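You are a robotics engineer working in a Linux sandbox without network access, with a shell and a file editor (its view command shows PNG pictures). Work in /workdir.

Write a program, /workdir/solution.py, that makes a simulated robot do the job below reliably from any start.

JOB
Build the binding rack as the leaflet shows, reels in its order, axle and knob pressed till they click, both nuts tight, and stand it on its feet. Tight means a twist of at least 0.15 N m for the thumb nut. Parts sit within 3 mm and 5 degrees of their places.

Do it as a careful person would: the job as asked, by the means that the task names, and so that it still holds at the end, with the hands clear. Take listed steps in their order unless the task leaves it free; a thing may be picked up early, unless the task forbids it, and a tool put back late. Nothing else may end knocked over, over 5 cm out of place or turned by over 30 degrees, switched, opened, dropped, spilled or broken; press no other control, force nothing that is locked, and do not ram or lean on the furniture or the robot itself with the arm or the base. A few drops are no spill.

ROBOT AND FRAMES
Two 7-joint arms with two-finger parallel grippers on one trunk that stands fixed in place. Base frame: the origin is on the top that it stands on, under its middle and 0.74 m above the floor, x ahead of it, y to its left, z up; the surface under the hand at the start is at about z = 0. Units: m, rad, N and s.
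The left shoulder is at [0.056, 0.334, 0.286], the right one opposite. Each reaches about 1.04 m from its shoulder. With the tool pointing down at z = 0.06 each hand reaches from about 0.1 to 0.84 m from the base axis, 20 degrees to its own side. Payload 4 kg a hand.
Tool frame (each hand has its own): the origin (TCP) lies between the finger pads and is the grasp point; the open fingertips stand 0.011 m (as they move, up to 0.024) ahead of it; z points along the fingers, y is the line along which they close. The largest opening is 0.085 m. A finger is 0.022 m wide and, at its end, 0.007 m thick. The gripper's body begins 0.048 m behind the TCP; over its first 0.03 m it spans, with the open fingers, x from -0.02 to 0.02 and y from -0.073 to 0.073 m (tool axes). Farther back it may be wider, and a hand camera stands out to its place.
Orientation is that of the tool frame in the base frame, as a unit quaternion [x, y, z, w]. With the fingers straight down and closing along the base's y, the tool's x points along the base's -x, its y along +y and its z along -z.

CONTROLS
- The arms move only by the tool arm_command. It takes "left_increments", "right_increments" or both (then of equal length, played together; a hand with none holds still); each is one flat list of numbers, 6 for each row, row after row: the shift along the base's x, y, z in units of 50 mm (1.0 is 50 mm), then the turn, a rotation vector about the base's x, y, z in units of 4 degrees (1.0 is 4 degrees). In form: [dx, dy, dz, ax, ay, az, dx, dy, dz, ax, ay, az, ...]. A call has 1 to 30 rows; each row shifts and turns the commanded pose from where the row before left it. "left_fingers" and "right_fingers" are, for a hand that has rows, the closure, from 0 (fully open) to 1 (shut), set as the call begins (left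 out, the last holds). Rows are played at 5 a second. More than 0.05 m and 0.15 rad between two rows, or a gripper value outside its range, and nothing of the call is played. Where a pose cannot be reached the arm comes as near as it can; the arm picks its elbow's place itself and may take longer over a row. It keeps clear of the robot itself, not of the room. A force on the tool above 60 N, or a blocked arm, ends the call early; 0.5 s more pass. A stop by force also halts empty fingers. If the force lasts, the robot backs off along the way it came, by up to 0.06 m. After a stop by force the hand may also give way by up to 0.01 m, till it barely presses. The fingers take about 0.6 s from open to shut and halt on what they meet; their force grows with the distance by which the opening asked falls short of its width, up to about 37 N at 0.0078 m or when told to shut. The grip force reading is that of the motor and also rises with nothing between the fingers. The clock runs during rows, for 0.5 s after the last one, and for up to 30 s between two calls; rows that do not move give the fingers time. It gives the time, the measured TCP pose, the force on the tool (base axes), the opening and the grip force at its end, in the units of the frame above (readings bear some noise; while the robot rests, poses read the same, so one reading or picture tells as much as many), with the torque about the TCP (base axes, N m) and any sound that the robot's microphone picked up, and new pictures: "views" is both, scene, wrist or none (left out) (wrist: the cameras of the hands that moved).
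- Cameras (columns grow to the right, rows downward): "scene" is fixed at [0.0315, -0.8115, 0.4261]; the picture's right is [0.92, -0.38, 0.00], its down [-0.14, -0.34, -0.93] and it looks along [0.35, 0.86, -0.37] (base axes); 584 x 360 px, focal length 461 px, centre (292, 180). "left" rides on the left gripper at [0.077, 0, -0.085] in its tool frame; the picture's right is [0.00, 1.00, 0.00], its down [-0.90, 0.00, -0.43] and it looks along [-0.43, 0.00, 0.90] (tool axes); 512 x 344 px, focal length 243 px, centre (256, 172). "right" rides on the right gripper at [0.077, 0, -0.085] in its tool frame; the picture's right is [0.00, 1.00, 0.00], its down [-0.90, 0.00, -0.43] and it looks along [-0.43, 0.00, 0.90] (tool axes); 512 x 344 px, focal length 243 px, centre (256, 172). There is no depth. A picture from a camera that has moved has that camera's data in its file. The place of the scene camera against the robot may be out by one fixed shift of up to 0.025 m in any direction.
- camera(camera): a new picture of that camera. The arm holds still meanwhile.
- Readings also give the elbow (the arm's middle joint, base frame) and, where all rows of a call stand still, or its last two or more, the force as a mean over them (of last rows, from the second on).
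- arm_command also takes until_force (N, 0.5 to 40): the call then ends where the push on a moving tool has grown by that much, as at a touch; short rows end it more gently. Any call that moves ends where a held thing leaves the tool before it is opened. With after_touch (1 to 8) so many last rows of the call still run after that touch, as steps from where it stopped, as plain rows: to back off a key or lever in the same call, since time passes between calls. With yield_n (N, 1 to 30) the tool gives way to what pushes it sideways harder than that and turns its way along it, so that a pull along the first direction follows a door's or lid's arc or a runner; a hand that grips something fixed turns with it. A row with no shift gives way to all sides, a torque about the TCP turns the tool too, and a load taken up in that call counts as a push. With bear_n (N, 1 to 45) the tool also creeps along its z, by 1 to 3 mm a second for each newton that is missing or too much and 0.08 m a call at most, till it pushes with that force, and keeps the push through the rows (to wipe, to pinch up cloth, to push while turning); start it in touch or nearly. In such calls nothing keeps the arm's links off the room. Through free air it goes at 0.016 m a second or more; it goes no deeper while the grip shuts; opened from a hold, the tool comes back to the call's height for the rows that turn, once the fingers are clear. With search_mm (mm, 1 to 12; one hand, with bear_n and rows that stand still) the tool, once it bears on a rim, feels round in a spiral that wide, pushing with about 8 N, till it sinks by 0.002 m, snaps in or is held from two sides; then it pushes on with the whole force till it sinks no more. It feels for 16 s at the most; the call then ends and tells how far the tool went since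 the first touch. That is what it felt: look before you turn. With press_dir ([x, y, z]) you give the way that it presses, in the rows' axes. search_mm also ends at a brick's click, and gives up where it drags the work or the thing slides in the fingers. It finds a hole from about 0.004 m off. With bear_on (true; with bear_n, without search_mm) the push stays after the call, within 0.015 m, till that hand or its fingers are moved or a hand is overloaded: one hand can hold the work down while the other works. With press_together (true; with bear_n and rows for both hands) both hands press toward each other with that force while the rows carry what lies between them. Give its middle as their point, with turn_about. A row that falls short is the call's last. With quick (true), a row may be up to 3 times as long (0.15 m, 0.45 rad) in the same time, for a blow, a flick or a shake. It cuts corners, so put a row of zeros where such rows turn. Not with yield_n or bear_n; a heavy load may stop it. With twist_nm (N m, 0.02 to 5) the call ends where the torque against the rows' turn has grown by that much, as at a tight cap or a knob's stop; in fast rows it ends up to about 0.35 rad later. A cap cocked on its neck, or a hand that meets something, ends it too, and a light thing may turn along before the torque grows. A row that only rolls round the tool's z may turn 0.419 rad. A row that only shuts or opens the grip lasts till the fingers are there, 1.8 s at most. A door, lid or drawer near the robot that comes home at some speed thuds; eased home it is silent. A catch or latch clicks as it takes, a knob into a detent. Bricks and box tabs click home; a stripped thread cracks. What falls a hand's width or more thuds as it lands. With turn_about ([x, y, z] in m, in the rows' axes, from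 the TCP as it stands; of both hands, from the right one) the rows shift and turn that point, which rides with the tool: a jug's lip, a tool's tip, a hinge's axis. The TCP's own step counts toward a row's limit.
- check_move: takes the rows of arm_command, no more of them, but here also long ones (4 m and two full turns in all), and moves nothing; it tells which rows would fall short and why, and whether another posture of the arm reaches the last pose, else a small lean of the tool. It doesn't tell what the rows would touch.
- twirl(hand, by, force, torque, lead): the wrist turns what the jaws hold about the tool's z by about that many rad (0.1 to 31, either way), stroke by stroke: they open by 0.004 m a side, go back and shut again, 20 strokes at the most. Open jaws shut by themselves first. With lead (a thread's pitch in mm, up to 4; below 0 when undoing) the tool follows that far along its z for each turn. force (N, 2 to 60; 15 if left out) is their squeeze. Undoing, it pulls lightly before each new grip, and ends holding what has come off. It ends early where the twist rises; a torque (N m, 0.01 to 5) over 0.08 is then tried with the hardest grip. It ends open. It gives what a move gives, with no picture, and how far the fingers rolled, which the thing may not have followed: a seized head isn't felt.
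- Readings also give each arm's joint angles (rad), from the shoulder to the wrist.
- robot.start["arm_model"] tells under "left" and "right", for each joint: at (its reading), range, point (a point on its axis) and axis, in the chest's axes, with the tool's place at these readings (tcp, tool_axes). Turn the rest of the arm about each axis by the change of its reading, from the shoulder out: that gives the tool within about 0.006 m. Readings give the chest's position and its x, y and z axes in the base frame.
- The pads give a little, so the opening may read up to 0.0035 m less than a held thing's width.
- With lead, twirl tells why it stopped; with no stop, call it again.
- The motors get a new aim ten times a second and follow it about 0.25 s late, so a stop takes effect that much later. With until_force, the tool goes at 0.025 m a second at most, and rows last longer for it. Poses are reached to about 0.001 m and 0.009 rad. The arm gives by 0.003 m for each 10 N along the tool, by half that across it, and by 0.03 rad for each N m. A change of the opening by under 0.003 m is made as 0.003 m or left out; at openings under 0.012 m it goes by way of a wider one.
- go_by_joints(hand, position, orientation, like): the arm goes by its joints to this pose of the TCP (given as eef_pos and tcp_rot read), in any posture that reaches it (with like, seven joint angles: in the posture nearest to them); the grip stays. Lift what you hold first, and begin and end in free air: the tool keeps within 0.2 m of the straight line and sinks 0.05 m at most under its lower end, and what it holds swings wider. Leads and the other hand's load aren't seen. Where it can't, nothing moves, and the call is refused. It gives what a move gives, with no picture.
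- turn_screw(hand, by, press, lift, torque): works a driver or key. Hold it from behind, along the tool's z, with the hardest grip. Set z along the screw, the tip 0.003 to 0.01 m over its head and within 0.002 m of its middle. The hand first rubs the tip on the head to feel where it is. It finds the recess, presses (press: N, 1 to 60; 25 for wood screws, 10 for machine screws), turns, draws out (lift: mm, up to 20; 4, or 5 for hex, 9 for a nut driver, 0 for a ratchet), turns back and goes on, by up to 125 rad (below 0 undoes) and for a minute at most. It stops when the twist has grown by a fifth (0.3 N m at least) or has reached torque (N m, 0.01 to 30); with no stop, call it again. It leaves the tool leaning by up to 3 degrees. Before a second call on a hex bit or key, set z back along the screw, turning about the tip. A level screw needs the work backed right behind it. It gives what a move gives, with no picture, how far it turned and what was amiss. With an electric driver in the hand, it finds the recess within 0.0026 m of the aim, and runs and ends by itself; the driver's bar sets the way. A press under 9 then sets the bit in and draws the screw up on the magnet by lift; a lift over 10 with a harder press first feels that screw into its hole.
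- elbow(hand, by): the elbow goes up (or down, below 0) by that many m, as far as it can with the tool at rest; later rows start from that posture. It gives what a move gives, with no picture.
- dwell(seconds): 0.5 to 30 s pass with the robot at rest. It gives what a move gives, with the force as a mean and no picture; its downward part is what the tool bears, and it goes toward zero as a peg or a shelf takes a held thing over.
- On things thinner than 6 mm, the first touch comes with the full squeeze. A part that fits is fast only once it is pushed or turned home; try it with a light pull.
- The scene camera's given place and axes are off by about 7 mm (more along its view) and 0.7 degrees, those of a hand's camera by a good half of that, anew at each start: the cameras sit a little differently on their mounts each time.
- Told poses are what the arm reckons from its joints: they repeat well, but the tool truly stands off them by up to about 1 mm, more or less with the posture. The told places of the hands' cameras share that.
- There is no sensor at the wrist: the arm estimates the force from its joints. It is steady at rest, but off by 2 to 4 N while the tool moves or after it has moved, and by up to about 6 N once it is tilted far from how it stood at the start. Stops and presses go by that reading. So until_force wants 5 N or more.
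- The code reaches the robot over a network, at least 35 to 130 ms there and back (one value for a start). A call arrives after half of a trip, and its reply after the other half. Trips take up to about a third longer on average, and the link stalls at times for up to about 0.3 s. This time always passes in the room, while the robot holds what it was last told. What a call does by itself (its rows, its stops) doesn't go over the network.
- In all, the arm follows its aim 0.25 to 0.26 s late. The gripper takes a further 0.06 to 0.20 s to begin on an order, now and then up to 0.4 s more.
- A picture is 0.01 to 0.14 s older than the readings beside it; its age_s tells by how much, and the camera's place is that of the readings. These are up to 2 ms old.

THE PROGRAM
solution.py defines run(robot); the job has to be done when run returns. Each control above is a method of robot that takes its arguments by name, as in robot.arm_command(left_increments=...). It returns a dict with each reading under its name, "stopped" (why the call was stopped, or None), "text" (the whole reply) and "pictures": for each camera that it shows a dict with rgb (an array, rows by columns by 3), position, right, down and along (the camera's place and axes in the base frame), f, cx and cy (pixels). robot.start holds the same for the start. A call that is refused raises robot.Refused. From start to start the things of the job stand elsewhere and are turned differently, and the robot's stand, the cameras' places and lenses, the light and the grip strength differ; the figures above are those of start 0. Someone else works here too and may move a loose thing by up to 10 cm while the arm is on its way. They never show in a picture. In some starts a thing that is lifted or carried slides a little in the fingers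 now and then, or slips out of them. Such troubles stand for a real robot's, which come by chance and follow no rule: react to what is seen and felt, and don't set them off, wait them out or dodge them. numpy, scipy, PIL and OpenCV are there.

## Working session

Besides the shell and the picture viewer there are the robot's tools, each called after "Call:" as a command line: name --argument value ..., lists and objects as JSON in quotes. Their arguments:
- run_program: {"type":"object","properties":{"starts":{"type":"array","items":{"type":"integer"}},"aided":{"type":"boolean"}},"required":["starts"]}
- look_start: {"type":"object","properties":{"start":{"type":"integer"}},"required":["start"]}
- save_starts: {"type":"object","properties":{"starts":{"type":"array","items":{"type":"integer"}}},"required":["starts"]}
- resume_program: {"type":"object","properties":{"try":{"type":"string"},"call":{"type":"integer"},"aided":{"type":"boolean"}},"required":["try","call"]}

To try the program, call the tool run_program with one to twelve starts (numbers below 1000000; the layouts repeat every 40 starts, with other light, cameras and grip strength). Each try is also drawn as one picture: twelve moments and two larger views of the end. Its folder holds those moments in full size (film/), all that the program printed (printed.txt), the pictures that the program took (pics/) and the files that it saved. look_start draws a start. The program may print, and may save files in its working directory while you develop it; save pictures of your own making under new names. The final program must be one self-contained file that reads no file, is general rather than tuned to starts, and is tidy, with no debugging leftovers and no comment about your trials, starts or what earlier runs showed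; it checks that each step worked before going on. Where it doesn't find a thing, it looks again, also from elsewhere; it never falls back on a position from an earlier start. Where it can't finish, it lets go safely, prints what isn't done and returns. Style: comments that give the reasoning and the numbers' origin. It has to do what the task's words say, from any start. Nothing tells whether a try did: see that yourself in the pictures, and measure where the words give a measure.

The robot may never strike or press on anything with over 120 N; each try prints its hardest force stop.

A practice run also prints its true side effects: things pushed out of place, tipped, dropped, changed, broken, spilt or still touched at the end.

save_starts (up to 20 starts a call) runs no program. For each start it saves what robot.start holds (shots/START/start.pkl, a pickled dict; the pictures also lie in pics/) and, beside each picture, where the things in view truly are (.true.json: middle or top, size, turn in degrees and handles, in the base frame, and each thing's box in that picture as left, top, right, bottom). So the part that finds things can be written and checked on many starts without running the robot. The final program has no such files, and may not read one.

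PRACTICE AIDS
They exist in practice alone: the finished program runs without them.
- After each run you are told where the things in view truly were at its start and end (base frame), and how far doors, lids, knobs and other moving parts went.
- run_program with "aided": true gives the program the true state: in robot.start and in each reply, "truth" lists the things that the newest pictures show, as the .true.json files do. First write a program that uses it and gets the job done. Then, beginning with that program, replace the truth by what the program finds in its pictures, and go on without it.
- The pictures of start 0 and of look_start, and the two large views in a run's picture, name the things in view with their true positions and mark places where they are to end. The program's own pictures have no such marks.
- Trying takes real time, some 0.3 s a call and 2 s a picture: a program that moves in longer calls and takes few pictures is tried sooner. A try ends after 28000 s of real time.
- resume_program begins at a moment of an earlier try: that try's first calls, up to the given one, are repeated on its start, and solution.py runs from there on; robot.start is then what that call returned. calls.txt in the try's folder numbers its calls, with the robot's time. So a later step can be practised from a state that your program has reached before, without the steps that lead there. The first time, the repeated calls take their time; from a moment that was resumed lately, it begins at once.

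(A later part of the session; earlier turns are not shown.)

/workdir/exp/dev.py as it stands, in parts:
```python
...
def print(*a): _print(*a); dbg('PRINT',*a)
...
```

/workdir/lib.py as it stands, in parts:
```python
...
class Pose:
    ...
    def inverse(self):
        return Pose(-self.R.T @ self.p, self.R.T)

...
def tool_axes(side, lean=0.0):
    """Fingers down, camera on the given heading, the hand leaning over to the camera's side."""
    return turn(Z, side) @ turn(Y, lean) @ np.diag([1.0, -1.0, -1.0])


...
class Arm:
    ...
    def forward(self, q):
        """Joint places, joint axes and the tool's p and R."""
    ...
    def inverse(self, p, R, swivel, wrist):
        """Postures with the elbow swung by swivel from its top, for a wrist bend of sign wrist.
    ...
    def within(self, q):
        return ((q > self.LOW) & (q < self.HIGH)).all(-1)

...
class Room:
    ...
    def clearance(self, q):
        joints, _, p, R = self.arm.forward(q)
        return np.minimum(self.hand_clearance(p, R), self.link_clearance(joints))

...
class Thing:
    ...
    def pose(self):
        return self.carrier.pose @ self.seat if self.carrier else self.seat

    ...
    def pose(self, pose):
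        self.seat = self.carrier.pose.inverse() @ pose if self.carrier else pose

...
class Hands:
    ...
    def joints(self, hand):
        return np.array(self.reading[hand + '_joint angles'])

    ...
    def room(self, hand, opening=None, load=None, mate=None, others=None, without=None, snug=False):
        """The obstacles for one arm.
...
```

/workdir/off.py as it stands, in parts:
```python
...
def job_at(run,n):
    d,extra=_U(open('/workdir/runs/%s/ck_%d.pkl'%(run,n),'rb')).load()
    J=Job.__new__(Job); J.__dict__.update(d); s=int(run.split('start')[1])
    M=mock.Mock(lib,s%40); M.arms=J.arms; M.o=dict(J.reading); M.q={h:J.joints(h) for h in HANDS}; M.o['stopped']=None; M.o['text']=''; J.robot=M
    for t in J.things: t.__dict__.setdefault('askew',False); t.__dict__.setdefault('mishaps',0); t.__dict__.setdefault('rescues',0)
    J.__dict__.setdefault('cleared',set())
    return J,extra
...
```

```bash
cd /workdir && cat exp/dev.py exp/slip.py exp/slipC.py build.sh resume.sh off.py dsum.py
```

```text
# ---- development harness
import pickle as _pk, time as _tm
np.set_printoptions(precision=4, suppress=True, linewidth=170)
_LOG=open('dev.txt','w'); _NV=[0]; _N=[0]; _T0=_tm.time()
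_print=print
def dbg(*a): _print(*a,file=_LOG,flush=True)
_call=Hands.call
def _call2(self,control,**k):
    _N[0]+=1
    try: st=_call(self,control,**k)
    except Exception as e: dbg(_N[0],'REFUSED',control,e); raise
    h=k.get('hand') or ('left' if 'left_increments' in k else 'right'); o=self.reading
    ex=[l[:150] for l in o['text'].split('\n') if not l.startswith(('left_','right_','chest','t:','left joints','right joints'))]
    n=len(k.get(h+'_increments',[]))//6
    ex=[e for e in ex if e]
    if n==1 and len(k)==1 and not ex: return st
    dbg(' ',_N[0],'t%.0f'%o['t'],'r%.0f'%(_tm.time()-_T0),control[:5],h[0],n or '',{a:(round(b,2) if isinstance(b,float) else b) for a,b in k.items() if a not in('hand','position','orientation','like') and 'incr' not in a} or '',np.array(o[h+'_eef_pos']),'F',np.array(o[h+'_ft_force']),'w',o[h+'_gripper_width'],('dq %.2f'%np.abs(np.array(k['like'])-self.joints(h)).max()) if 'like' in k else '',ex or '')
    return st
Hands.call=_call2
_K={'frame':'rack frame','spacer':'spacer ring','reel':'binding reel','sleeve':'rail sleeve','cheek':'end cheek','axle':'reel axle','nut':'thumb nut','knob':'axle knob','holder':'rail holder'}
def _mid(t): return t.pose.at((0,-0.033,0.1075)) if t.kind=='frame' else t.middle
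_vinit=View.__init__
def _vinit2(self,picture,mount,tool,opening,parts):
    _vinit(self,picture,mount,tool,opening,parts)
    import sys; f=sys._getframe(1); st=[]
    while f and len(st)<5: st.append(f.f_code.co_name); f=f.f_back
    hand=sys._getframe(1).f_locals.get('hand'); H=sys._getframe(1).f_locals.get('self')
    things=[(t.kind,t.name,t.pose.p,t.pose.R,t.lost) for t in getattr(H,'things',[])]
    self.n=_N[0]
    for tr in (getattr(getattr(H,'robot',None),'_truth',None) or []) if things else []:
        c=[t for t in H.things if _K.get(t.kind)==tr['name'] and t.kind!='holder']
        if c:
            e,t=min(((_mid(t)-tr['centre'],t) for t in c),key=lambda x:np.linalg.norm(x[0]))
            if np.linalg.norm(e)>(0.004 if t in H.held.values() else 0.008): dbg('    OFF v%d'%_N[0],tr['name'],tr['centre'],'tilt',tr['tilt'],'nearest',t.name,(e*1000).round(0),'held' if t in H.held.values() else '','lost' if any(t.lost for t in c) else '')
    _VIEWS=open('views_%02d.pkl'%(_NV[0]//50),'ab'); _NV[0]+=1
    _pk.dump(dict(n=_N[0],hand=hand,corner=getattr(H,'corner',None),carriers=[t.carrier and H.things.index(t.carrier) for t in getattr(H,'things',[])],stack=st,picture=picture,mount=mount.copy(),p=tool.p,R=tool.R,opening=opening,parts=parts,things=things,truth=getattr(getattr(H,'robot',None),'_truth',None)),_VIEWS); _VIEWS.close()
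View.__init__=_vinit2
class _Robot:
    def __init__(s,r): s._r=r; s._truth=r.start.get('truth')
    def __getattr__(s,a): return getattr(s._r,a)
    def camera(s,**k):
        _N[0]+=1; o=s._r.camera(**k); s._truth=o.get('truth'); return o
    def check_move(s,**k):
        _N[0]+=1; return s._r.check_move(**k)
def _true(H,thing):
    K={'frame':'rack frame','spacer':'spacer ring','reel':'binding reel','sleeve':'rail sleeve','cheek':'end cheek','axle':'reel axle','nut':'thumb nut','knob':'axle knob','holder':'rail holder'}
    m=_mid(thing)
    c=[t for t in getattr(H.robot,'_truth',None) or [] if t['name']==K[thing.kind]]
    if not c: return ''
    t=min(c,key=lambda t:np.linalg.norm(t['centre']-m))
    return 'est-true %s tilt %s'%(((m-t['centre'])*1000).round(1),t.get('tilt'))+(' dyaw %.1f'%np.degrees(wrap(thing.pose.yaw-np.radians(t['yaw']))) if thing.kind in BOARDS else '')
_last=[]
_fit=fit
def fit(*a,**k):
    _last.append(_fit(*a,**k)); return _last[-1]
def _wrap(name,get):
    f=getattr(Lookout,name)
    def g(self,view,x,*a,**k):
        t=get(self,x); p=t.pose; _last.clear(); r='LOST'
        try: r=f(self,view,x,*a,**k); return r
        finally: dbg('   ',name,'v%s'%([v.n for v in view] if isinstance(view,list) else view.n),t.name,r,' '.join('%d/%.2f'%l[0] for l in _last),'moved',((t.middle-(p@t.pose.inverse()).at(t.middle))*1000).round(1),'turn',np.degrees(to_rotvec(t.pose.R@p.R.T)).round(1),_true(self,t))
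    setattr(Lookout,name,g)
_wrap('measure',lambda s,x:x); _wrap('measure_hold',lambda s,x:s.held[x])
def _trace(cls,name,before=None,after=None):
    f=getattr(cls,name)
    def g(self,*a,**k):
        if before: dbg('==',name,*before(self,*a,**k))
        c=_tm.process_time(); r=f(self,*a,**k)
        if after: dbg('   ',name,'->',*after(self,r,*a,**k),'cpu %.0f'%(_tm.process_time()-c))
        return r
    setattr(cls,name,g)
_trace(Handler,'take',lambda s,t,w:(t.name,t.pose.p,w.hand,'lean %.0f'%np.degrees(w.tag.lean),'side %.0f'%np.degrees(heading(w.poses[-1].R[:,0])),'cost %.2f'%w.cost))
_trace(Handler,'feel_in',lambda s,h,top:('SHORT',s.held[h].name,s.held[h].pose.p,top),lambda s,r,h,top:(r,s.held[h].pose.p))
_trace(Handler,'lower',None,lambda s,r,h,pl:(s.held[h].name,'off seat',((s.held[h].pose.p-pl.pose.p)*1000).round(1)))
_trace(Job,'put_down',lambda s,h:(h,s.held[h].name))
_trace(Lookout,'find',lambda s,t,pl=():(t.name,t.pose.p,len(pl)),lambda s,r,t,pl=():(t.middle,'tilt %.0f'%np.degrees(np.arccos(np.clip(t.pose.R[2,2],-1,1))),'ASKEW' if t.askew else '',t.carrier and t.carrier.name,_true(s,t)))
_SEARCH=open('searches.pkl','wb'); _sight=Search.sightings
def _sight2(s,places,hints=()):
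    T=s.known+[s.thing]+s.thing.riders; c=_tm.process_time()
    _pk.dump(dict(views=[v.n for v in s.views],low=s.low,high=s.high,things=[(t.kind,t.colour,t.pose.p,t.pose.R,T.index(t.carrier) if t.carrier in T else None) for t in T],k=len(s.known),places=[(c_ and T.index(c_),p.p,p.R) for c_,p in places if c_ is None or c_ in T]),_SEARCH); _SEARCH.flush()
    r=_sight(s,places,hints)
    dbg('    sightings v%d'%s.views[0].n,len(s.views),'size %.2f'%(s.high-s.low).max(),' | '.join('%.2f %s t%.0f%s%s'%(x.score,x.middle.round(3),np.degrees(np.arccos(np.clip(x.seat.R[2,2],-1,1))),' A'*bool(x.askew),' seat'*bool(x.carrier)) for x in r[:4]),'cpu %.0f'%(_tm.process_time()-c))
    return r
Search.sightings=_sight2
_trace(Job,'rescue',lambda s,t:(t.name,t.middle,t.rescues),lambda s,r,t:(r,))
_trace(Handler,'bring',lambda s,h,pl:(h,s.held[h].name,pl.carrier and pl.carrier.name,pl.pose.p,pl.pose.R[:,2].round(1)))
_trace(RackHandler,'reach_round',lambda s,w:(w.hand,'lean %.0f'%np.degrees(w.tag.lean),w.tag.pose.p,'cost %.2f'%w.cost,'route',len(w.poses),'frame',s.frame.pose.p,'yaw %.0f'%np.degrees(s.frame.pose.yaw)))
_trace(Job,'make_room',lambda s,w,th:([t.name for t in th],),lambda s,r,w,th:())
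_trace(RackHandler,'wrench',None,lambda s,r,h,n,*a:(r,'turns %.2f'%(n.turned/2/np.pi)))
_trace(RackHandler,'screw_plans',None,lambda s,r,n:([(round(c,2),h.hand,t[0].tag) for c,h,t in r[:4]],))
def print(*a): _print(*a); dbg('PRINT',*a)
import io as _io, base64 as _b64, zlib as _zl, types as _ty, traceback as _tb
class _P(_pk.Pickler):
    def persistent_id(s,o):
        if isinstance(o,Pose):
            for k,(_,seat) in enumerate(STEPS):
                if o is seat: return 'STEP%d'%k
        if isinstance(o,(type,_ty.FunctionType)) and globals().get(o.__name__) is o and o.__module__==Pose.__module__: return o.__name__
class _U(_pk.Unpickler):
    def persistent_load(s,n): return STEPS[int(n[4:])][1] if n.startswith('STEP') else globals()[n]
def ckpt(job,label='',**extra):
    d={k:v for k,v in job.__dict__.items() if k not in('robot',)}
    d['reading']={k:v for k,v in job.reading.items() if k not in('pictures','truth')}
    with open('ck_%d.pkl'%_N[0],'wb') as f: _P(f).dump((d,extra))
    dbg('## ckpt',_N[0],label)
def _ck(cls,name):
    if not hasattr(cls,name): return
    f=getattr(cls,name)
    def g(self,*a,**k):
        ckpt(self,name+' %d'%self.done); return f(self,*a,**k)
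    setattr(cls,name,g)
for _n in ('step','lower','tighten','stand_up','press_home','find_lost_'): _ck(Job,_n)
_STATE=None
def experiment(job,extra): job.build()
_run=run
def run(robot):
    _pk.dump({k:v for k,v in robot.start.items() if k!='pictures'},open('start.pkl','wb'))
    try:
        if _STATE:
            d,extra=_U(_io.BytesIO(_zl.decompress(_b64.b64decode(_STATE[1])))).load(); _N[0]=_STATE[0]
            job=Job.__new__(Job); job.__dict__.update(d); job.robot=_Robot(robot)
            if not hasattr(job,'done'):
                job.done=len(job.frame.riders); job.fast=set(job.frame.riders[:1]); job.way_out=dict.fromkeys(HANDS)
                for k,r in enumerate(job.frame.riders): r.seat=STEPS[k][1]
            for t in job.things: t.__dict__.setdefault('turned',0.0); t.__dict__.setdefault('askew',False); t.__dict__.setdefault('mishaps',0); t.__dict__.setdefault('rescues',0)
            job.__dict__.setdefault('cleared',set())
            experiment(job,extra)
        else: _run(_Robot(robot))
    except Exception: dbg(_tb.format_exc(limit=-3)); print('EXC',_tb.format_exc().splitlines()[-1])
    finally: dbg('real %.0f s, cpu %.0f s'%(_tm.time()-_T0,_tm.process_time()))

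# ---- experiment: real building with parts let go on purpose
_MODE={}
_P_SLIP=dict(axle=0.7,spacer=0.6,reel=0.6,sleeve=0.35,cheek=0.7,nut=0.7,knob=0.9); _LIMIT=3600; _SHORT=True
_take=Handler.take; _close=Handler.close_on
def _close2(self,hand,thing,grip,opening=0):
    _close(self,hand,thing,grip,opening); rng=_MODE.get('rng')
    if rng and thing.kind in _P_SLIP and thing.carrier is not self.frame:
        _MODE['phase']=None
        if not getattr(thing,'slipped',0) and self.done<len(STEPS) and thing in self.parts_for(self.done) and _MODE.get('step')!=self.done:
            _MODE['step']=self.done
            if rng.random()<_P_SLIP[thing.kind]: _MODE['phase']=rng.choice(['m0','m1','j','m2','m5'],p=[.2,.35,.25,.1,.1]); _MODE['m']=0
Handler.close_on=_close2
def _drop(self,hand):
    part=self.held[hand]; dbg('#### drop',part.name,'over',_MODE['phase'],part.middle); _MODE['phase']=None
    self.rows(hand,[[*flat(_MODE['rng'].normal(0,0.002*(part.pose.p[2]>0.23 or _MODE['m']==2),3)),0,0,0]]*2+[[0]*6]*2,**{hand+'_fingers':float(np.clip(1-(part.gripped+0.008)/FULL_OPENING,0,1))})
    self.set_opening(hand,0); self.check_hold(hand); dbg('#### still held')
_move=Hands.move; _mj=Hands.move_joints
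def _move2(self,hand,goal,step=0.02,touch=None):
    if _MODE.get('phase') and self.held[hand]:
        _MODE['m']+=1
        if _MODE['phase']=='m%d'%(_MODE['m']-1):
            ph=_MODE['phase']; _MODE['phase']=None
            if _move(self,hand,self.pose(hand).toward(goal,_MODE['rng'].uniform(0.2,1)),step,touch): return True
            _MODE['phase']=ph; _drop(self,hand)
    return _move(self,hand,goal,step,touch)
def _mj2(self,hand,q0,q1):
    if _MODE.get('phase')=='j' and self.held[hand]:
        _MODE['phase']=None; q=q0+_MODE['rng'].uniform(0.1,1)*(q1-q0); _mj(self,hand,q0,q); _MODE['phase']='j'; _drop(self,hand); q0=q
    return _mj(self,hand,q0,q1)
Hands.move=_move2; Hands.move_joints=_mj2
def _build(self):
    global STEPS,REEL_GRIPS
    seed=int(abs(self.frame.pose.p[0])*1e6); _MODE['rng']=np.random.default_rng(seed)
    mode='ABC'[int(abs(self.robot.start['left_eef_pos'][0])*1e4+0.5)%3] if _SHORT else 'A'
    mode=globals().get('_FORCE',mode)
    if mode=='B': STEPS=STEPS[10:17]; REEL_GRIPS=[Grip('reel',0,(0,0,-1))]
    if mode=='C': STEPS=STEPS[:1]+STEPS[10:15]+STEPS[17:]
    dbg('#### mode',mode)
    self.persist(self.prepare)
    while self.done<len(STEPS) and _tm.time()-_T0<_LIMIT:
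        dbg('#### cycle',self.done,STEPS[self.done][0]); self.persist(self.step); dbg('#### OK')
    if not _SHORT: dbg('#### cycle stand'); self.persist(self.stand_up)
Job.build=_build
_so=Job.sort_out
def _so2(self):
    if _tm.time()-_T0>_LIMIT+700: raise KeyError('out of time')
    _so(self)
Job.sort_out=_so2
_P_SLIP=dict(axle=1,spacer=0,reel=0,sleeve=0,cheek=0,nut=0,knob=1); _FORCE='C'
#!/bin/bash
# build.sh [extra files]: library + extras -> solution.py ; library alone -> lib.py
cd /workdir; cat src/*.py > lib.py; cat lib.py "$@" > solution.py
#!/bin/bash
# usage: resume.sh RUN CALL [experiment.py]
python - "$1" "$2" <<'P' > tmp/state.py
import sys,zlib,base64
print('_STATE=(%s,%r)'%(sys.argv[2],base64.b64encode(zlib.compress(open('runs/%s/ck_%s.pkl'%(sys.argv[1],sys.argv[2]),'rb').read()))))
P
./build.sh exp/dev.py tmp/state.py $3
import sys; sys.path.insert(0,'/workdir')
from tools import *
from lib import *
import lib, time
np.set_printoptions(precision=4,suppress=True,linewidth=170)
def views_of(d, calibrated=False):
    mounts={h:np.zeros(6) for h in HANDS}; V=[]
    D=[r for f in sorted(glob.glob(d+'/views*.pkl')) for r in dumps(f)]
    for i,r in enumerate(D):
        h=r['hand'] or HANDS[i%2]
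        v=View(r['picture'],r['mount'] if calibrated else mounts[h],Pose(r['p'],r['R']),r['opening'],r['parts']); v.hand=h; v.rec=r; V.append(v)
    return V,mounts
SURV={int(d.split('start')[1]):d for d in sorted(glob.glob('/workdir/runs/009_*')+glob.glob('/workdir/runs/010_*'))}
KIND={'rack frame':'frame','spacer ring':'spacer','binding reel':'reel','rail sleeve':'sleeve','end cheek':'cheek','reel axle':'axle','thumb nut':'nut','axle knob':'knob'}
def true_things(tr):
    T=[]
    for t in tr:
        k=KIND.get(t['name'])
        if not k: continue
        P=lying([*t['centre'][:2],t['foot_top_z'][0]],np.radians(t['yaw']))
        if k in('frame','cheek'): P=P@Pose((0,0.033,0))
        T.append(Thing(k,P))
    return T
def draw(v,things,k=3,crop=None,scene=None):
    im=cv2.resize(v.rgb,None,fx=k,fy=k,interpolation=cv2.INTER_CUBIC)
    for t in things:
        if t.kind=='leaflet': p=t.balls()[:,:3]; s=v.sees(p)
        else:
            p=t.outline(v.camera.p)[0]
            s=v.sees(p,np.vstack([o.balls() for o in (scene or things) if o is not t and o is not t.carrier]+[np.zeros((0,4))]))
        for u,ok in zip((v.project(p)+0.5)*k-0.5,s):
            if abs(u).max()<5000: cv2.circle(im,(int(round(u[0])),int(round(u[1]))),1,(0,255,0) if ok else (255,0,0),-1)
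    return im
import mock
def world(s,cls):
    c,T=pickle.load(open('/workdir/tmp/worlds.pkl','rb'))[s]
    J=cls(mock.Mock(lib,s)); J.corner=c; J.floor=0.0
    J.things=[Thing(k,Pose(p,R),col) for k,col,p,R in T]
    h=J.all('holder')[0]
    for t in J.all('axle')+J.all('sleeve'): t.put_on(h,h.pose.inverse()@t.pose)
    J.order=list(REEL_HUES)
    J.find_homes()
    return J
import io
class _U(pickle.Unpickler):
    def persistent_load(s,n): return STEPS[int(n[4:])][1] if n.startswith("STEP") else getattr(lib,n)
def job_at(run,n):
    d,extra=_U(open('/workdir/runs/%s/ck_%d.pkl'%(run,n),'rb')).load()
    J=Job.__new__(Job); J.__dict__.update(d); s=int(run.split('start')[1])
    M=mock.Mock(lib,s%40); M.arms=J.arms; M.o=dict(J.reading); M.q={h:J.joints(h) for h in HANDS}; M.o['stopped']=None; M.o['text']=''; J.robot=M
    for t in J.things: t.__dict__.setdefault('askew',False); t.__dict__.setdefault('mishaps',0); t.__dict__.setdefault('rescues',0)
    J.__dict__.setdefault('cleared',set())
    return J,extra
def random_world(seed,cls):
    W=pickle.load(open('/workdir/tmp/worlds.pkl','rb')); rng=np.random.default_rng(seed); S=sorted(W)
    s=S[rng.integers(len(S))]; J=world(s,cls); F=J.fixtures[J.fixtures[:,2]<0.06]
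    def gap(a,B):
        A=a.balls(); return (np.linalg.norm(A[:,None,:2]-B[:,:2],axis=2)-A[:,3:]-B[:,3]).min()
    placed=J.all('leaflet')
    for kind in ('holder','frame','cheek','reel','spacer','nut','knob'):
        pool=[(np.append(c,0)-Thing(k,Pose(p,R)).middle,Pose(p,R).yaw) for c,T in W.values() for k,col,p,R in T if k==kind]
        for t in J.all(kind):
            for n in range(10000):
                d,yaw=pool[rng.integers(len(pool))]
                xy=J.corner-d[:2]+rng.normal(0,0.015 if kind=='holder' else 0.04+n*1e-4,2)
                t.pose=lying(0*Z,yaw if kind=='holder' else rng.uniform(0,7)); t.pose=t.pose.moved(flat(np.append(xy,0)-t.middle))
                b=t.balls()[:,:2]
                if gap(t,spheres_of(placed))>0.02 and gap(t,F)>0.012 and (b<J.corner-0.04).all() and (b>J.corner-(0.74,1.08)).all(): break
            placed.append(t)
    return J
_world=world
def world(s,cls,_r=[0]):
    if s<1000: return _world(s,cls)
    return random_world(s,cls)
import sys,glob,re
for d in sorted(glob.glob('/workdir/runs/%s_*'%sys.argv[1]),key=lambda d:int(d.split('start')[1])):
    print('=====',d.split('/')[-1]); n='0'; out=''
    for l in open(d+'/dev.txt').read().splitlines():
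        m=re.match(r'  (\d+) t',l)
        if m: n=m[1]
        if l.startswith('#### cycle'): print(out) if out else 0; out='c%s@%s '%(l[11:],n)
        elif l.startswith('#### drop'): out+='over '+l.split('over ')[1].split(' [')[0]+' '
        elif l.startswith('####'): out+=' '+l[5:60]
        elif l.startswith('    find ->'):
            m=re.search(r'\[(.*?)\] tilt (\d+) (ASKEW)? *(\w+)? *(est-true \[(.*?)\] tilt (\S+))?',l)
            e=max(abs(float(x)) for x in m[6].split()) if m[6] else -1
            out+=' F%s(%s%s z%.0f%s e%.0f/%s)'%(n,m[2],'A' if m[3] else '',float(m[1].split()[2])*1000,' '+m[4] if m[4] not in(None,'None') else '',e,m[7])
        elif l.startswith('== rescue'): out+=' R'
        elif l.startswith('    rescue ->'): out+='+' if 'True' in l else '-'
        elif l.startswith('== make_room'): out+=' M'
        elif l.startswith('PRINT Mishap'): out+=' {%s %s}'%(n,l[14:60])
        elif l.startswith('real'): out+=' | '+l
    print(out)
```

```bash
cd /workdir && cp -r src src_old5 && python dsum.py 030 | cut -c1-420
```

```text
===== 030_start41
 mode C
c0 axle@22 over j  {42 the axle slipped out of the left hand} F60(0 z106 e0/0) OK
c1 sleeve@98  OK
c2 sleeve@125  OK
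c3 sleeve@152  OK
c4 sleeve@178  OK
c5 cheek@204  OK
c6 knob@233 over m1  {249 the knob slipped out of the left hand} F261(0 z10 e-1/None) OK | real 661 s, cpu 33 s
===== 030_start42
 mode C
c0 axle@22 over m1  {45 the axle slipped out of the left hand} F65(96A z19 e3/96) R {69 the axle is no longer where it was} F151(96A z18 e3/96) R {155 the axle is no longer where it was} F177(96A z18 e3/96) R F241(91 z7 e2/91)+ {248 the axle is no longer where it was} F269(91 z7 e2/91) {278 the axle is no longer where it was} F301(91 z7 e2/91) OK
c1 sleeve@347  OK
c2 sleeve@377  OK
c3 sleeve@407  OK
c4 sleeve@434  OK
c5 cheek@460  OK
c6 knob@490 over m1  {507 the knob slipped out of the left hand} F520(0 z10 e-1/None) OK | real 1202 s, cpu 147 s
===== 030_start46
 mode C M
c0 axle@41 over m2  still held {106 the axle did not click} F174(0 z108 frame e1/0) {198 the axle did not click} F254(0 z108 frame e1/0) {276 the axle did not click} F359(0 z108 frame e0/0) {381 the axle did not click} F464(0 z108 frame e0/0) {486 the axle did not click} F542(0 z108 frame e1/0) {562 the axle did not click} F645(0 z108 frame e1/0) {667 the axle did not click} {737 the axle is nowhere to be seen} F821(
===== 030_start48
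 mode C
c0 axle@22  OK
c1 sleeve@56  OK
c2 sleeve@91  OK
c3 sleeve@116  OK
c4 sleeve@147  OK
c5 cheek@175  OK
c6 knob@201 over m1  {218 the knob slipped out of the left hand} F228(0 z10 e-1/None) OK | real 521 s, cpu 21 s
===== 030_start50
 mode C
c0 axle@47 over m1  {66 the axle slipped out of the left hand} F121(0 z110 holder e1/0) OK
c1 sleeve@162  OK
c2 sleeve@196  OK
c3 sleeve@223  OK
c4 sleeve@249  OK
c5 cheek@277  OK
c6 knob@331 over m0  {349 the knob slipped out of the right hand} F360(0 z10 e-1/None) OK | real 904 s, cpu 68 s
===== 030_start51
 mode C
c0 axle@22 over m5  still held {84 the axle does not come to rest in its place} OK
c1 sleeve@122  OK
c2 sleeve@156  OK
c3 sleeve@186  OK
c4 sleeve@214  OK
c5 cheek@246  OK
c6 knob@275 over m2  {296 the knob slipped out of the right hand} F315(17A z221 e-1/None) R F354(0 z10 e-1/None)+ {358 the left arm was stopped (left hand): the forc} F379(0 z7 e1/0) OK | real 873 s, cpu 47 s
===== 030_start53
 mode C
c0 axle@23 over m1  {44 the axle slipped out of the left hand} F99(0 z110 holder e1/0) OK
c1 sleeve@137  OK
c2 sleeve@170  OK
c3 sleeve@198  OK
c4 sleeve@226  OK
c5 cheek@251  OK
c6 knob@284 over j  {301 the knob slipped out of the right hand} F309(180 z10 e-1/None) M R F348(90 z13 e-1/None)+ {355 the knob is no longer where it was} F366(90 z13 e-1/None) {422 the knob does not come to rest in its place} {458 the knob does not come to rest in its place} F486(180 z10 e-1/None) M R F527(90 z13 e-1/None)+ OK | real 1372 s, cpu 143 s
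===== 030_start54
 mode C
c0 axle@22 over j  {42 the axle slipped out of the left hand} F104(91 z7 e2/91) M R F160(91 z7 e2/91)+ OK
c1 sleeve@203  OK
c2 sleeve@241  OK
c3 sleeve@272  OK
c4 sleeve@309  OK
c5 cheek@340  OK
c6 knob@371 over j  {393 the knob slipped out of the left hand} F401(180 z10 e-1/None) M R F450(90 z13 e-1/None)+ OK | real 1116 s, cpu 140 s
===== 030_start57
 mode C
c0 axle@24 over m0  {42 the axle slipped out of the left hand} F62(96A z18 e2/96) R {69 the axle is no longer where it was} F90(96A z18 e2/96) R F195(91 z7 e1/91)+ OK
c1 sleeve@240  OK
c2 sleeve@270  OK
c3 sleeve@298  OK
c4 sleeve@326  OK
c5 cheek@357  OK
c6 knob@384 over m1  {404 the knob slipped out of the right hand} F414(180 z10 e-1/None) M R F460(90 z13 e-1/None)+ OK | real 1159 s, cpu 158 s
===== 030_start58
 mode C
c0 axle@22 over m1  {41 the axle slipped out of the left hand} F96(8A z114 e2/8) R {111 the axle slipped out of the left hand} F173(91 z7 e1/91) M R {189 there is no place to put the axle down} {189 no free way leads to the place for the axle} {189 there is no place to put the axle down} {189 there is no place to put the axle down} {189 there is no place to put the axle down} {189 there is no place to put the axle do
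===== 030_start61
 mode C
c0 axle@22 over m0  still held {60 the axle does not come to rest in its place} OK
c1 sleeve@100  OK
c2 sleeve@130  OK
c3 sleeve@156  OK
c4 sleeve@189  OK
c5 cheek@216  OK
c6 knob@247 over m1  {269 the knob slipped out of the left hand} F280(90 z13 e-1/None) OK | real 703 s, cpu 25 s
===== 030_start65
 mode C
c0 axle@23 over j  {45 the axle slipped out of the left hand} F63(90A z11 e3/90) F84(0 z5 e1/0) F104(90A z11 e3/90) R F168(91 z7 e3/91)+ M R F223(91 z7 e4/91)+ M R F282(91 z7 e3/91)+ M R F333(91 z7 e3/91)+ M R F385(91 z7 e4/91)+ OK
c1 sleeve@434  OK
c2 sleeve@461  OK
c3 sleeve@492  OK
c4 sleeve@518  OK
c5 cheek@545  OK
c6 knob@574 over m0  {591 the knob slipped out of the right hand} F603(180 z10 e-1/None) M R F648(0 z10 e-1/None)+ OK | real 1402 s, cpu 186 s
```

```bash
cd /workdir && grep -n "snap" runs/030_start46/dev.txt | head -3 | cut -c1-200; L=$(grep -n "snap" runs/030_start46/dev.txt | head -1 | cut -d: -f1); sed -n "$((L-32)),$((L+14))p" runs/030_start46/dev.txt | cut -c1-230
```

```text
53:  64 t128 r135 arm_c l 3  [0.2825 0.3328 0.2101] F [-4.2 -1.8 28.3] w 0.01  ['heard: snap']
  36 t92 r92 arm_c l 7  [0.2961 0.2687 0.1325] F [-2.7  2.2 -1.8] w 0.0059  
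  37 t94 r95 arm_c l 7  [0.3373 0.2513 0.133 ] F [-1.8  0.6 -1.8] w 0.0059  
  38 t96 r96 arm_c l 3  [0.3377 0.2522 0.1277] F [-1.1  0.5 -1.7] w 0.0059  
  39 t97 r99 arm_c l 6 {'until_force': 10.0} [0.3372 0.2528 0.1265] F [-2.  -0.2  0.1] w 0.0059  ["stopped in row 6 (left hand): the force on the tool changed by as much as was asked; the commanded pose now lies on the row's line,
  40 t98 r100 arm_c l 1 {'left_fingers': 0.76} [0.3371 0.252  0.1264] F [-1.7  0.5  1.3] w 0.02  
  41 t100 r101 arm_c l 8  [0.3725 0.1943 0.213 ] F [-1.3  1.5 -0.4] w 0.02  
    measure v43 frame True 104/0.93 104/0.93 104/0.93 moved [ 0.3  0.3 -0. ] turn [ 0.  -0.  -0.2] est-true [ 0.9 -1.1  0.5] tilt 0 dyaw 0.3
    make_room -> cpu 3
#### cycle 0 axle
## ckpt 43 step 0
  44 t103 r106 arm_c l 1 {'left_fingers': 0.72} [0.3725 0.1946 0.2128] F [-1.4  1.4 -0.2] w 0.024  
  45 t106 r109 go_by l   [0.4131 0.5078 0.3019] F [-0.4 -0.7  0.2] w 0.024 dq 0.03 
== take axle [0.4133 0.5074 0.004 ] left lean 0 side 1 cost 0.23
    measure v47 axle True 50/0.72 50/0.68 50/0.70 moved [ 1.   0.5 -0. ] turn [-0.  0.  0.] est-true [ 1.3 -0.1  0.5] tilt 0
  48 t109 r112 arm_c l 7  [0.4144 0.508  0.2166] F [1.5 0.6 1.3] w 0.024  
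    measure v50 axle True 50/0.72 50/0.70 50/0.70 moved [ 0.8  0.  -0. ] turn [ 0.  0. -0.] est-true [ 2.2 -0.1  0.5] tilt 0
  51 t111 r114 arm_c l 4  [0.4148 0.5082 0.1831] F [-1.1 -0.6  0.7] w 0.024  
  52 t113 r115 arm_c l 5 {'until_force': 10.0} [0.4154 0.5082 0.1722] F [0.2 0.2 0.6] w 0.024  
  53 t114 r116 arm_c l 3  [0.4157 0.5079 0.1721] F [ 0.  -0.3  0.2] w 0.024  
  55 t116 r118 arm_c l 1 {'left_fingers': 1.0} [0.4151 0.508  0.172 ] F [-1.3  0.1  0.6] w 0.01  
  56 t118 r121 arm_c l 6  [0.4154 0.5073 0.2164] F [-0.2  0.6 -0.8] w 0.01  
  57 t120 r123 arm_c l 7  [0.4129 0.5073 0.3025] F [-1.8  0.4 -2.2] w 0.01  
## ckpt 57 lower 0
== bring left axle frame [0.2807 0.3329 0.002 ] [-0. -0.  1.]
  58 t122 r127 go_by l   [0.2807 0.3321 0.2192] F [0.3 1.3 1. ] w 0.01 dq 0.03 
    measure_hold v[60] axle None 35/0.80 35/0.77 35/0.77 36/0.83 35/0.80 35/0.80 35/0.80 35/0.77 35/0.37 37/0.35 35/0.40 35/0.40 35/0.83 35/0.80 35/0.80 moved [-0.5  0.4  0. ] turn [ 0.3  0.4 -0. ] est-true [ 1.6 -1.   0.8] tilt 0
    measure v60 frame True 102/0.96 102/0.96 102/0.96 moved [-0.4  0.6 -0. ] turn [ 0.  0. -0.] est-true [ 0.5 -0.5  0.5] tilt 0 dyaw 0.3
  61 t124 r130 arm_c l 3  [0.2807 0.3327 0.2139] F [-0.1 -0.9  1. ] w 0.01  
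#### drop axle over m2 [0.2805 0.3327 0.1524]
  62 t126 r132 arm_c l 4 {'left_fingers': 0.79} [0.2808 0.3326 0.2139] F [-0.3 -1.3  0.7] w 0.0184  
  63 t126 r133 arm_c l 1 {'left_fingers': 1.0} [0.2808 0.3326 0.2139] F [-0.4 -1.3  0.6] w 0.01  
#### still held
  64 t128 r135 arm_c l 3  [0.2825 0.3328 0.2101] F [-4.2 -1.8 28.3] w 0.01  ['heard: snap']
  65 t129 r137 arm_c l 5 {'until_force': 7.0} [0.282  0.3332 0.2011] F [-1.  -2.8 28.7] w 0.01  
  66 t131 r140 arm_c l 5 {'until_force': 7.0} [0.2814 0.3336 0.1869] F [ 1.5 -2.6 29.3] w 0.01  
  67 t132 r141 arm_c l 3  [0.2814 0.3336 0.1869] F [ 1.3 -2.6 29.1] w 0.01  
  69 t134 r143 arm_c l 2  [0.2808 0.3339 0.1871] F [ 5.1 -1.6 27.2] w 0.01  
  71 t135 r146 arm_c l 2  [0.2802 0.3344 0.187 ] F [ 5.2 -2.  27.6] w 0.01  
  73 t137 r148 arm_c l 2  [0.2787 0.3338 0.1869] F [ 6.   1.  26.8] w 0.01  
  74 t139 r151 arm_c l 8 {'until_force': 7.0} [0.2782 0.3341 0.1664] F [-0.8  0.5  1. ] w 0.01  ["stopped in row 7 (left hand): the force on the tool changed by as much as was asked; the commanded pose now lies on the row's line, 
    lower -> axle off seat [-2.5  1.2 -3.6] cpu 0
  75 t140 r152 arm_c l 2  [0.2783 0.3341 0.1664] F [-1.7  0.5  7. ] w 0.01  
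  76 t141 r153 arm_c l 2  [0.2784 0.3341 0.1664] F [-3.   0.7 12.5] w 0.01  
  77 t142 r155 arm_c l 2  [0.2784 0.3341 0.1664] F [-4.2  0.8 18.3] w 0.01  
  78 t143 r156 arm_c l 2  [0.2784 0.3341 0.1664] F [-5.7  0.8 24.2] w 0.01  
  79 t144 r158 arm_c l 2  [0.2785 0.3341 0.1664] F [-6.6  0.8 29.6] w 0.01  
  80 t145 r159 arm_c l 2  [0.2785 0.3341 0.1664] F [-7.9  1.  35.1] w 0.01  
```

```bash
cd /workdir && L=$(grep -n "== rescue knob" runs/030_start51/dev.txt | head -1 | cut -d: -f1); sed -n "$((L-4)),$((L+58))p" runs/030_start51/dev.txt | cut -c1-210
```

```text
  312 t529 r642 go_by r   [ 0.3767 -0.0242  0.3346] F [ 0.6  0.5 -0.8] w 0.0853 dq 0.04 
  315 t534 r645 go_by r   [ 0.3672 -0.0392  0.3345] F [ 0.4  0.2 -0.6] w 0.0853 dq 0.01 
    sightings v311 3 size 0.18 0.86 [ 0.359 -0.024  0.221] t17 A | 0.81 [ 0.301 -0.011  0.014] t73 A | 0.69 [ 0.332 -0.07   0.013] t90 cpu 7
    find -> [ 0.3587 -0.0241  0.2208] tilt 17 ASKEW None  cpu 16
== rescue knob [ 0.3587 -0.0241  0.2208] 0
  318 t545 r674 arm_c r 1 {'right_fingers': 0.6} [ 0.3672 -0.0393  0.3344] F [ 0.5  0.4 -0.4] w 0.0335  
  319 t546 r675 go_by r   [ 0.3585 -0.0243  0.3639] F [ 0.6  0.2 -0.7] w 0.0335 dq 0.01 
== take knob [ 0.3575 -0.0214  0.2112] right lean 0 side -66 cost 0.63
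    measure v321 knob True 25/1.00 25/1.00 25/1.00 moved [-0.2  0.  -0. ] turn [ 0.  -0.  -0.1] 
  322 t549 r677 arm_c r 7  [ 0.3588 -0.0236  0.2791] F [ 1.1  1.2 -1.1] w 0.0335  
    measure v324 knob True 31/0.94 31/0.90 31/0.97 moved [ 0.6 -0.1 -0. ] turn [ 0.  -0.  -3.8] 
  325 t551 r680 arm_c r 4  [ 0.3596 -0.0242  0.2458] F [ 0.5 -0.2  0.3] w 0.0335  
  326 t553 r681 arm_c r 5 {'until_force': 10.0} [ 0.3586 -0.0239  0.2341] F [ 0.3  0.3 -1.1] w 0.0335  
  327 t554 r682 arm_c r 3  [ 0.3585 -0.0238  0.2342] F [ 0.8 -0.1 -1.3] w 0.0335  
  329 t556 r685 arm_c r 1 {'right_fingers': 1.0} [ 0.3591 -0.0243  0.2342] F [-0.6  0.7 -0.8] w 0.0259  
  330 t558 r692 arm_c r 6  [ 0.3592 -0.024   0.2792] F [-0.3  0.4 -1.2] w 0.0259  
  331 t560 r695 arm_c r 7  [ 0.3586 -0.0245  0.3639] F [ 0.4  0.5 -2.7] w 0.0259  
== put_down right knob
  332 t562 r699 go_by r   [0.284  0.1173 0.0645] F [ 0.1  0.1 -2. ] w 0.0259 dq 0.02 
## ckpt 332 lower 6
== bring right knob None [0.32  0.1   0.004] [0. 0. 1.]
  333 t563 r700 go_by r   [0.2843 0.1174 0.065 ] F [ 0.2  0.2 -2. ] w 0.0259 dq 0.02 
    OFF v335 rack frame [0.363, -0.021, 0.107] tilt 0 nearest frame [-35. -16.   1.]  
    OFF v335 rail sleeve [0.34, -0.083, 0.145] tilt 0 nearest sleeve [-26. -18.  -0.]  
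    OFF v335 rail sleeve [0.308, 0.016, 0.145] tilt 0 nearest sleeve [-40. -24.  -0.]  
    OFF v335 rail sleeve [0.34, -0.084, 0.058] tilt 0 nearest sleeve [-26. -17.  -0.]  
    OFF v335 rail sleeve [0.308, 0.015, 0.058] tilt 0 nearest sleeve [-40. -23.  -0.]  
    OFF v335 end cheek [0.363, -0.02, 0.192] tilt 6 nearest cheek [-35. -17.   3.]  
    OFF v335 reel axle [0.395, -0.011, 0.108] tilt 0 nearest axle [-38. -11.   1.]  
    measure_hold v[335] knob None 17/1.00 17/1.00 17/1.00 17/1.00 17/1.00 17/1.00 17/1.00 17/1.00 17/1.00 19/0.00 17/1.00 17/1.00 17/1.00 17/1.00 17/1.00 moved [-0.1 -0.  -0. ] turn [ 0.   0.1 -0. ] 
  336 t566 r704 arm_c r 5  [0.3172 0.1013 0.0446] F [ 0.2  1.2 -1.6] w 0.0259  
  337 t567 r706 arm_c r 5 {'until_force': 7.0} [0.316  0.1021 0.0321] F [ 0.2  1.2 -0.5] w 0.0259  
  338 t568 r707 arm_c r 3  [0.3171 0.1016 0.032 ] F [ 0.5  1.4 -0.7] w 0.0259  
  340 t571 r710 arm_c r 10 {'until_force': 7.0} [0.3169 0.1012 0.0256] F [ 0.   2.5 -0.8] w 0.0259  ["stopped in row 4 (right hand): the force on the tool changed by as much as was asked; the commanded pose now
    lower -> knob off seat [ 0.2 -0.6 -1.3] cpu 0
  341 t572 r711 arm_c r 1 {'right_fingers': 0.53} [0.3169 0.1012 0.0255] F [ 0.   2.5 -1.4] w 0.0396  
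  342 t573 r712 arm_c r 4  [0.3169 0.1015 0.0449] F [-1.3  1.5 -2.7] w 0.0396  
  343 t575 r713 arm_c r 5  [0.284  0.117  0.0645] F [ 1.2 -0.6 -1.2] w 0.0396  
== find knob [0.32  0.1   0.004] 0
  344 t577 r714 go_by r   [0.2904 0.1129 0.2159] F [-0.7 -0.1 -1.6] w 0.0396 dq 0.01 
  345 t580 r717 go_by r   [ 0.4428 -0.2581  0.3682] F [ 0.2  1.7 -0.2] w 0.0396 dq 0.04 
  346 t583 r719 go_by r   [ 0.2369 -0.507   0.4501] F [ 1.4  0.7 -1. ] w 0.0396 dq 0.01 
  347 t584 r720 arm_c l 1 {'left_fingers': 0.0} [0.301  0.3945 0.45  ] F [ 0.5 -0.1 -0.4] w 0.0853  
  348 t587 r722 go_by l   [0.3894 0.0997 0.2412] F [-0.2  0.5 -0.3] w 0.0853 dq 0.02 
    OFF v350 rack frame [0.363, -0.021, 0.107] tilt 0 nearest frame [-35. -16.   1.]  
    OFF v350 rail sleeve [0.34, -0.083, 0.145] tilt 0 nearest sleeve [-26. -18.  -0.]  
    OFF v350 rail sleeve [0.308, 0.016, 0.145] tilt 0 nearest sleeve [-40. -24.  -0.]  
    OFF v350 rail sleeve [0.34, -0.084, 0.058] tilt 0 nearest sleeve [-26. -17.  -0.]  
    OFF v350 rail sleeve [0.308, 0.015, 0.058] tilt 0 nearest sleeve [-40. -23.  -0.]  
    OFF v350 end cheek [0.363, -0.02, 0.192] tilt 6 nearest cheek [-35. -17.   3.]  
    OFF v350 reel axle [0.395, -0.011, 0.108] tilt 0 nearest axle [-38. -11.   1.]  
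  351 t592 r726 go_by l   [0.3552 0.0394 0.2413] F [ 0.2  0.3 -0.7] w 0.0853 dq 0.03 
    OFF v353 rack frame [0.363, -0.021, 0.107] tilt 0 nearest frame [-35. -16.   1.]  
    OFF v353 rail sleeve [0.34, -0.083, 0.145] tilt 0 nearest sleeve [-26. -18.  -0.]  
    OFF v353 rail sleeve [0.308, 0.016, 0.145] tilt 0 nearest sleeve [-40. -24.  -0.]  
    OFF v353 rail sleeve [0.34, -0.084, 0.058] tilt 0 nearest sleeve [-26. -17.  -0.]  
    OFF v353 rail sleeve [0.308, 0.015, 0.058] tilt 0 nearest sleeve [-40. -23.  -0.]  
    OFF v353 end cheek [0.363, -0.02, 0.192] tilt 6 nearest cheek [-35. -17.   3.]  
    OFF v353 reel axle [0.395, -0.011, 0.108] tilt 0 nearest axle [-38. -11.   1.]  
  354 t596 r730 go_by l   [0.2853 0.0394 0.2418] F [ 0.2  0.8 -0.8] w 0.0853 dq 0.07 
    OFF v356 rack frame [0.363, -0.021, 0.107] tilt 0 nearest frame [-35. -16.   1.]  
    OFF v356 rail sleeve [0.34, -0.083, 0.145] tilt 0 nearest sleeve [-26. -18.  -0.]  
    OFF v356 rail sleeve [0.308, 0.016, 0.145] tilt 0 nearest sleeve [-40. -24.  -0.]  
```

```bash
cd /workdir && for d in runs/029_* runs/030_*; do awk -v d=$d '/ckpt.*press_home/{f=1; c=0; print d,$0} f&&/until_force/{print; g=1; next} g&&(/snap/||/PRINT/){print prev; print; f=0; g=0} {prev=$0}' $d/dev.txt | cut -c1-130 | head -12; done
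```

```text
runs/029_start17 ## ckpt 279 press_home 0
  287 t477 r453 arm_c r 11 {'until_force': 7.0} [ 0.3866 -0.1086  0.2319] F [0.4 0.  1.1] w 0.0  
  285 t474 r451 arm_c r 4  [ 0.3862 -0.109   0.2643] F [1.2 0.  1.1] w 0.0  
PRINT Mishap: the axle did not click
runs/030_start46 ## ckpt 87 press_home 0
  94 t161 r178 arm_c l 11 {'until_force': 7.0} [0.279  0.3334 0.2388] F [-0.6  0.7  1.5] w 0.0  ["stopped in row 10 (left hand): t
  106 t173 r196 arm_c l 5  [0.2785 0.3336 0.2387] F [ 0.8 -0.2  1. ] w 0.0  
PRINT Mishap: the axle did not click
runs/030_start46 ## ckpt 176 press_home 0
  186 t358 r381 arm_c l 11 {'until_force': 7.0} [0.2796 0.3343 0.2389] F [-1.4 -0.3  2.2] w 0.0  ["stopped in row 10 (left hand): 
  198 t370 r398 arm_c l 5  [0.2798 0.3342 0.2386] F [0.3 0.5 6. ] w 0.0  
PRINT Mishap: the axle did not click
runs/030_start46 ## ckpt 256 press_home 0
  265 t517 r556 arm_c l 11 {'until_force': 7.0} [0.2792 0.3346 0.2388] F [ 0.9 -0.9  0.8] w 0.0  ["stopped in row 10 (left hand): 
  276 t528 r574 arm_c l 5  [0.2792 0.3341 0.2387] F [ 0.5 -0.9  2.6] w 0.0  
PRINT Mishap: the axle did not click
```

```bash
cd /workdir && ls runs/030_start51 | head -60 | tr '\n' ' '; grep -n -E "^ *(329|330|331|332|333)\b" runs/030_start51/calls.txt | cut -c1-500; cat tmp/v.py
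```

```text
calls.txt ck_122.pkl ck_141.pkl ck_156.pkl ck_169.pkl ck_186.pkl ck_199.pkl ck_214.pkl ck_232.pkl ck_24.pkl ck_246.pkl ck_261.pkl ck_275.pkl ck_290.pkl ck_332.pkl ck_356.pkl ck_380.pkl ck_400.pkl ck_44.pkl ck_86.pkl dev.txt film film.png pics printed.txt searches.pkl solution.py start.pkl views_00.pkl views_01.pkl 329:329 555.9 s arm_command
330:330 557.6 s arm_command
331:331 559.6 s arm_command
332:332 562.5 s go_by_joints
333:333 563.3 s go_by_joints
import sys
from tools import *
# v.py RUN cols scale n1 n2 ... : tiles dumped views by call number (or negative index)
run,cols,k=sys.argv[1],int(sys.argv[2]),float(sys.argv[3])
D=dumps('runs/%s/views.pkl'%run)
ims=[];L=[]
for a in sys.argv[4:]:
    n=int(a); r=D[n] if n<0 else next(r for r in D if r['n']==n)
    ims.append(cv2.resize(r['picture']['rgb'],None,fx=k,fy=k,interpolation=cv2.INTER_CUBIC)); L.append(r['n'])
save('a',tile(ims,cols,L))
```

```bash
cd /workdir && ./py tmp/v.py 030_start51 2 1.2 321 324 335 350; cat > tmp/c51.py <<'E'
from off import *
J,_=job_at('030_start51',332)
h='right'; q1=J.joints(h); A=J.arms[h]
print(q1, J.pose(h).p, J.pose(h).R[:,2], np.degrees(J.pose(h).yaw))
R=tool_axes(np.radians(-66)); 
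for sw in (0,0.2,-0.2,0.45,-0.45):
  for w in (1,-1):
    q0,g=A.inverse(np.array([[0.3586,-0.0245,0.3639]]),R[None],np.array([sw]),np.array([w]))
    if not(g[0] and A.within(q0)[0]): continue
    q=np.linspace(q0[0],q1,21); print(q0[0]); print(J.room(h).clearance(q).round(3)); print(A.forward(q)[2][::4].round(3))
E
./py tmp/c51.py
```

```text
[ 1.299  0.768  0.016  1.62   0.393  0.846 -2.019] [0.284  0.1173 0.0645] [ 0.2715 -0.1321 -0.9533] -26.200805838407355
[ 0.7946  0.2727  0.001   1.3539 -0.0002  1.5149 -1.9459]
[0.06  0.06  0.06  0.06  0.06  0.06  0.06  0.06  0.032 0.06  0.058 0.056 0.058 0.06  0.06  0.06  0.06  0.06  0.06  0.06  0.06 ]
[[ 0.359 -0.024  0.364]
 [ 0.363  0.01   0.304]
 [ 0.358  0.042  0.244]
 [ 0.343  0.072  0.184]
 [ 0.318  0.098  0.124]
 [ 0.284  0.117  0.064]]
[ 1.1654  0.285   0.5217  1.3681 -0.1407  1.5252 -1.8071]
[0.06  0.06  0.06  0.06  0.06  0.06  0.06  0.027 0.023 0.027 0.034 0.051 0.052 0.035 0.036 0.06  0.06  0.06  0.06  0.06  0.06 ]
[[ 0.359 -0.025  0.364]
 [ 0.364  0.005  0.306]
 [ 0.362  0.034  0.247]
 [ 0.349  0.064  0.187]
 [ 0.324  0.092  0.126]
 [ 0.284  0.117  0.064]]
[ 0.4354  0.3157 -0.518   1.3401  0.1546  1.5254 -2.0911]
[0.06 0.06 0.06 0.06 0.06 0.06 0.06 0.06 0.06 0.06 0.06 0.06 0.06 0.06 0.06 0.06 0.06 0.06 0.06 0.06 0.06]
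[[ 0.359 -0.025  0.364]
 [ 0.361  0.014  0.303]
 [ 0.353  0.05   0.24 ]
 [ 0.335  0.079  0.178]
 [ 0.311  0.102  0.119]
 [ 0.284  0.117  0.064]]
[ 1.4691  0.3621  1.0095  1.3784 -0.3046  1.5645 -1.6404]
[0.06  0.06  0.06  0.06  0.06  0.06  0.06  0.021 0.011 0.011 0.018 0.025 0.03  0.031 0.033 0.034 0.06  0.06  0.033 0.029 0.06 ]
[[ 0.359 -0.025  0.364]
 [ 0.365 -0.003  0.305]
 [ 0.366  0.021  0.246]
 [ 0.356  0.05   0.186]
 [ 0.33   0.083  0.124]
 [ 0.284  0.117  0.064]]
[ 0.1704  0.4217 -0.9884  1.3308  0.3489  1.5689 -2.269 ]
[0.06 0.06 0.06 0.06 0.06 0.06 0.06 0.06 0.06 0.06 0.06 0.06 0.06 0.06 0.06 0.06 0.06 0.06 0.06 0.06 0.06]
[[ 0.359 -0.025  0.364]
 [ 0.355  0.02   0.299]
 [ 0.341  0.057  0.232]
 [ 0.322  0.085  0.168]
 [ 0.301  0.104  0.11 ]
 [ 0.284  0.117  0.064]]Traceback (most recent call last):
  File "/workdir/tmp/v.py", line 5, in <module>
    D=dumps('runs/%s/views.pkl'%run)
  File "/workdir/tools.py", line 37, in dumps
    with open(path,'rb') as f:
         ~~~~^^^^^^^^^^^
FileNotFoundError: [Errno 2] No such file or directory: 'runs/030_start51/views.pkl'
```

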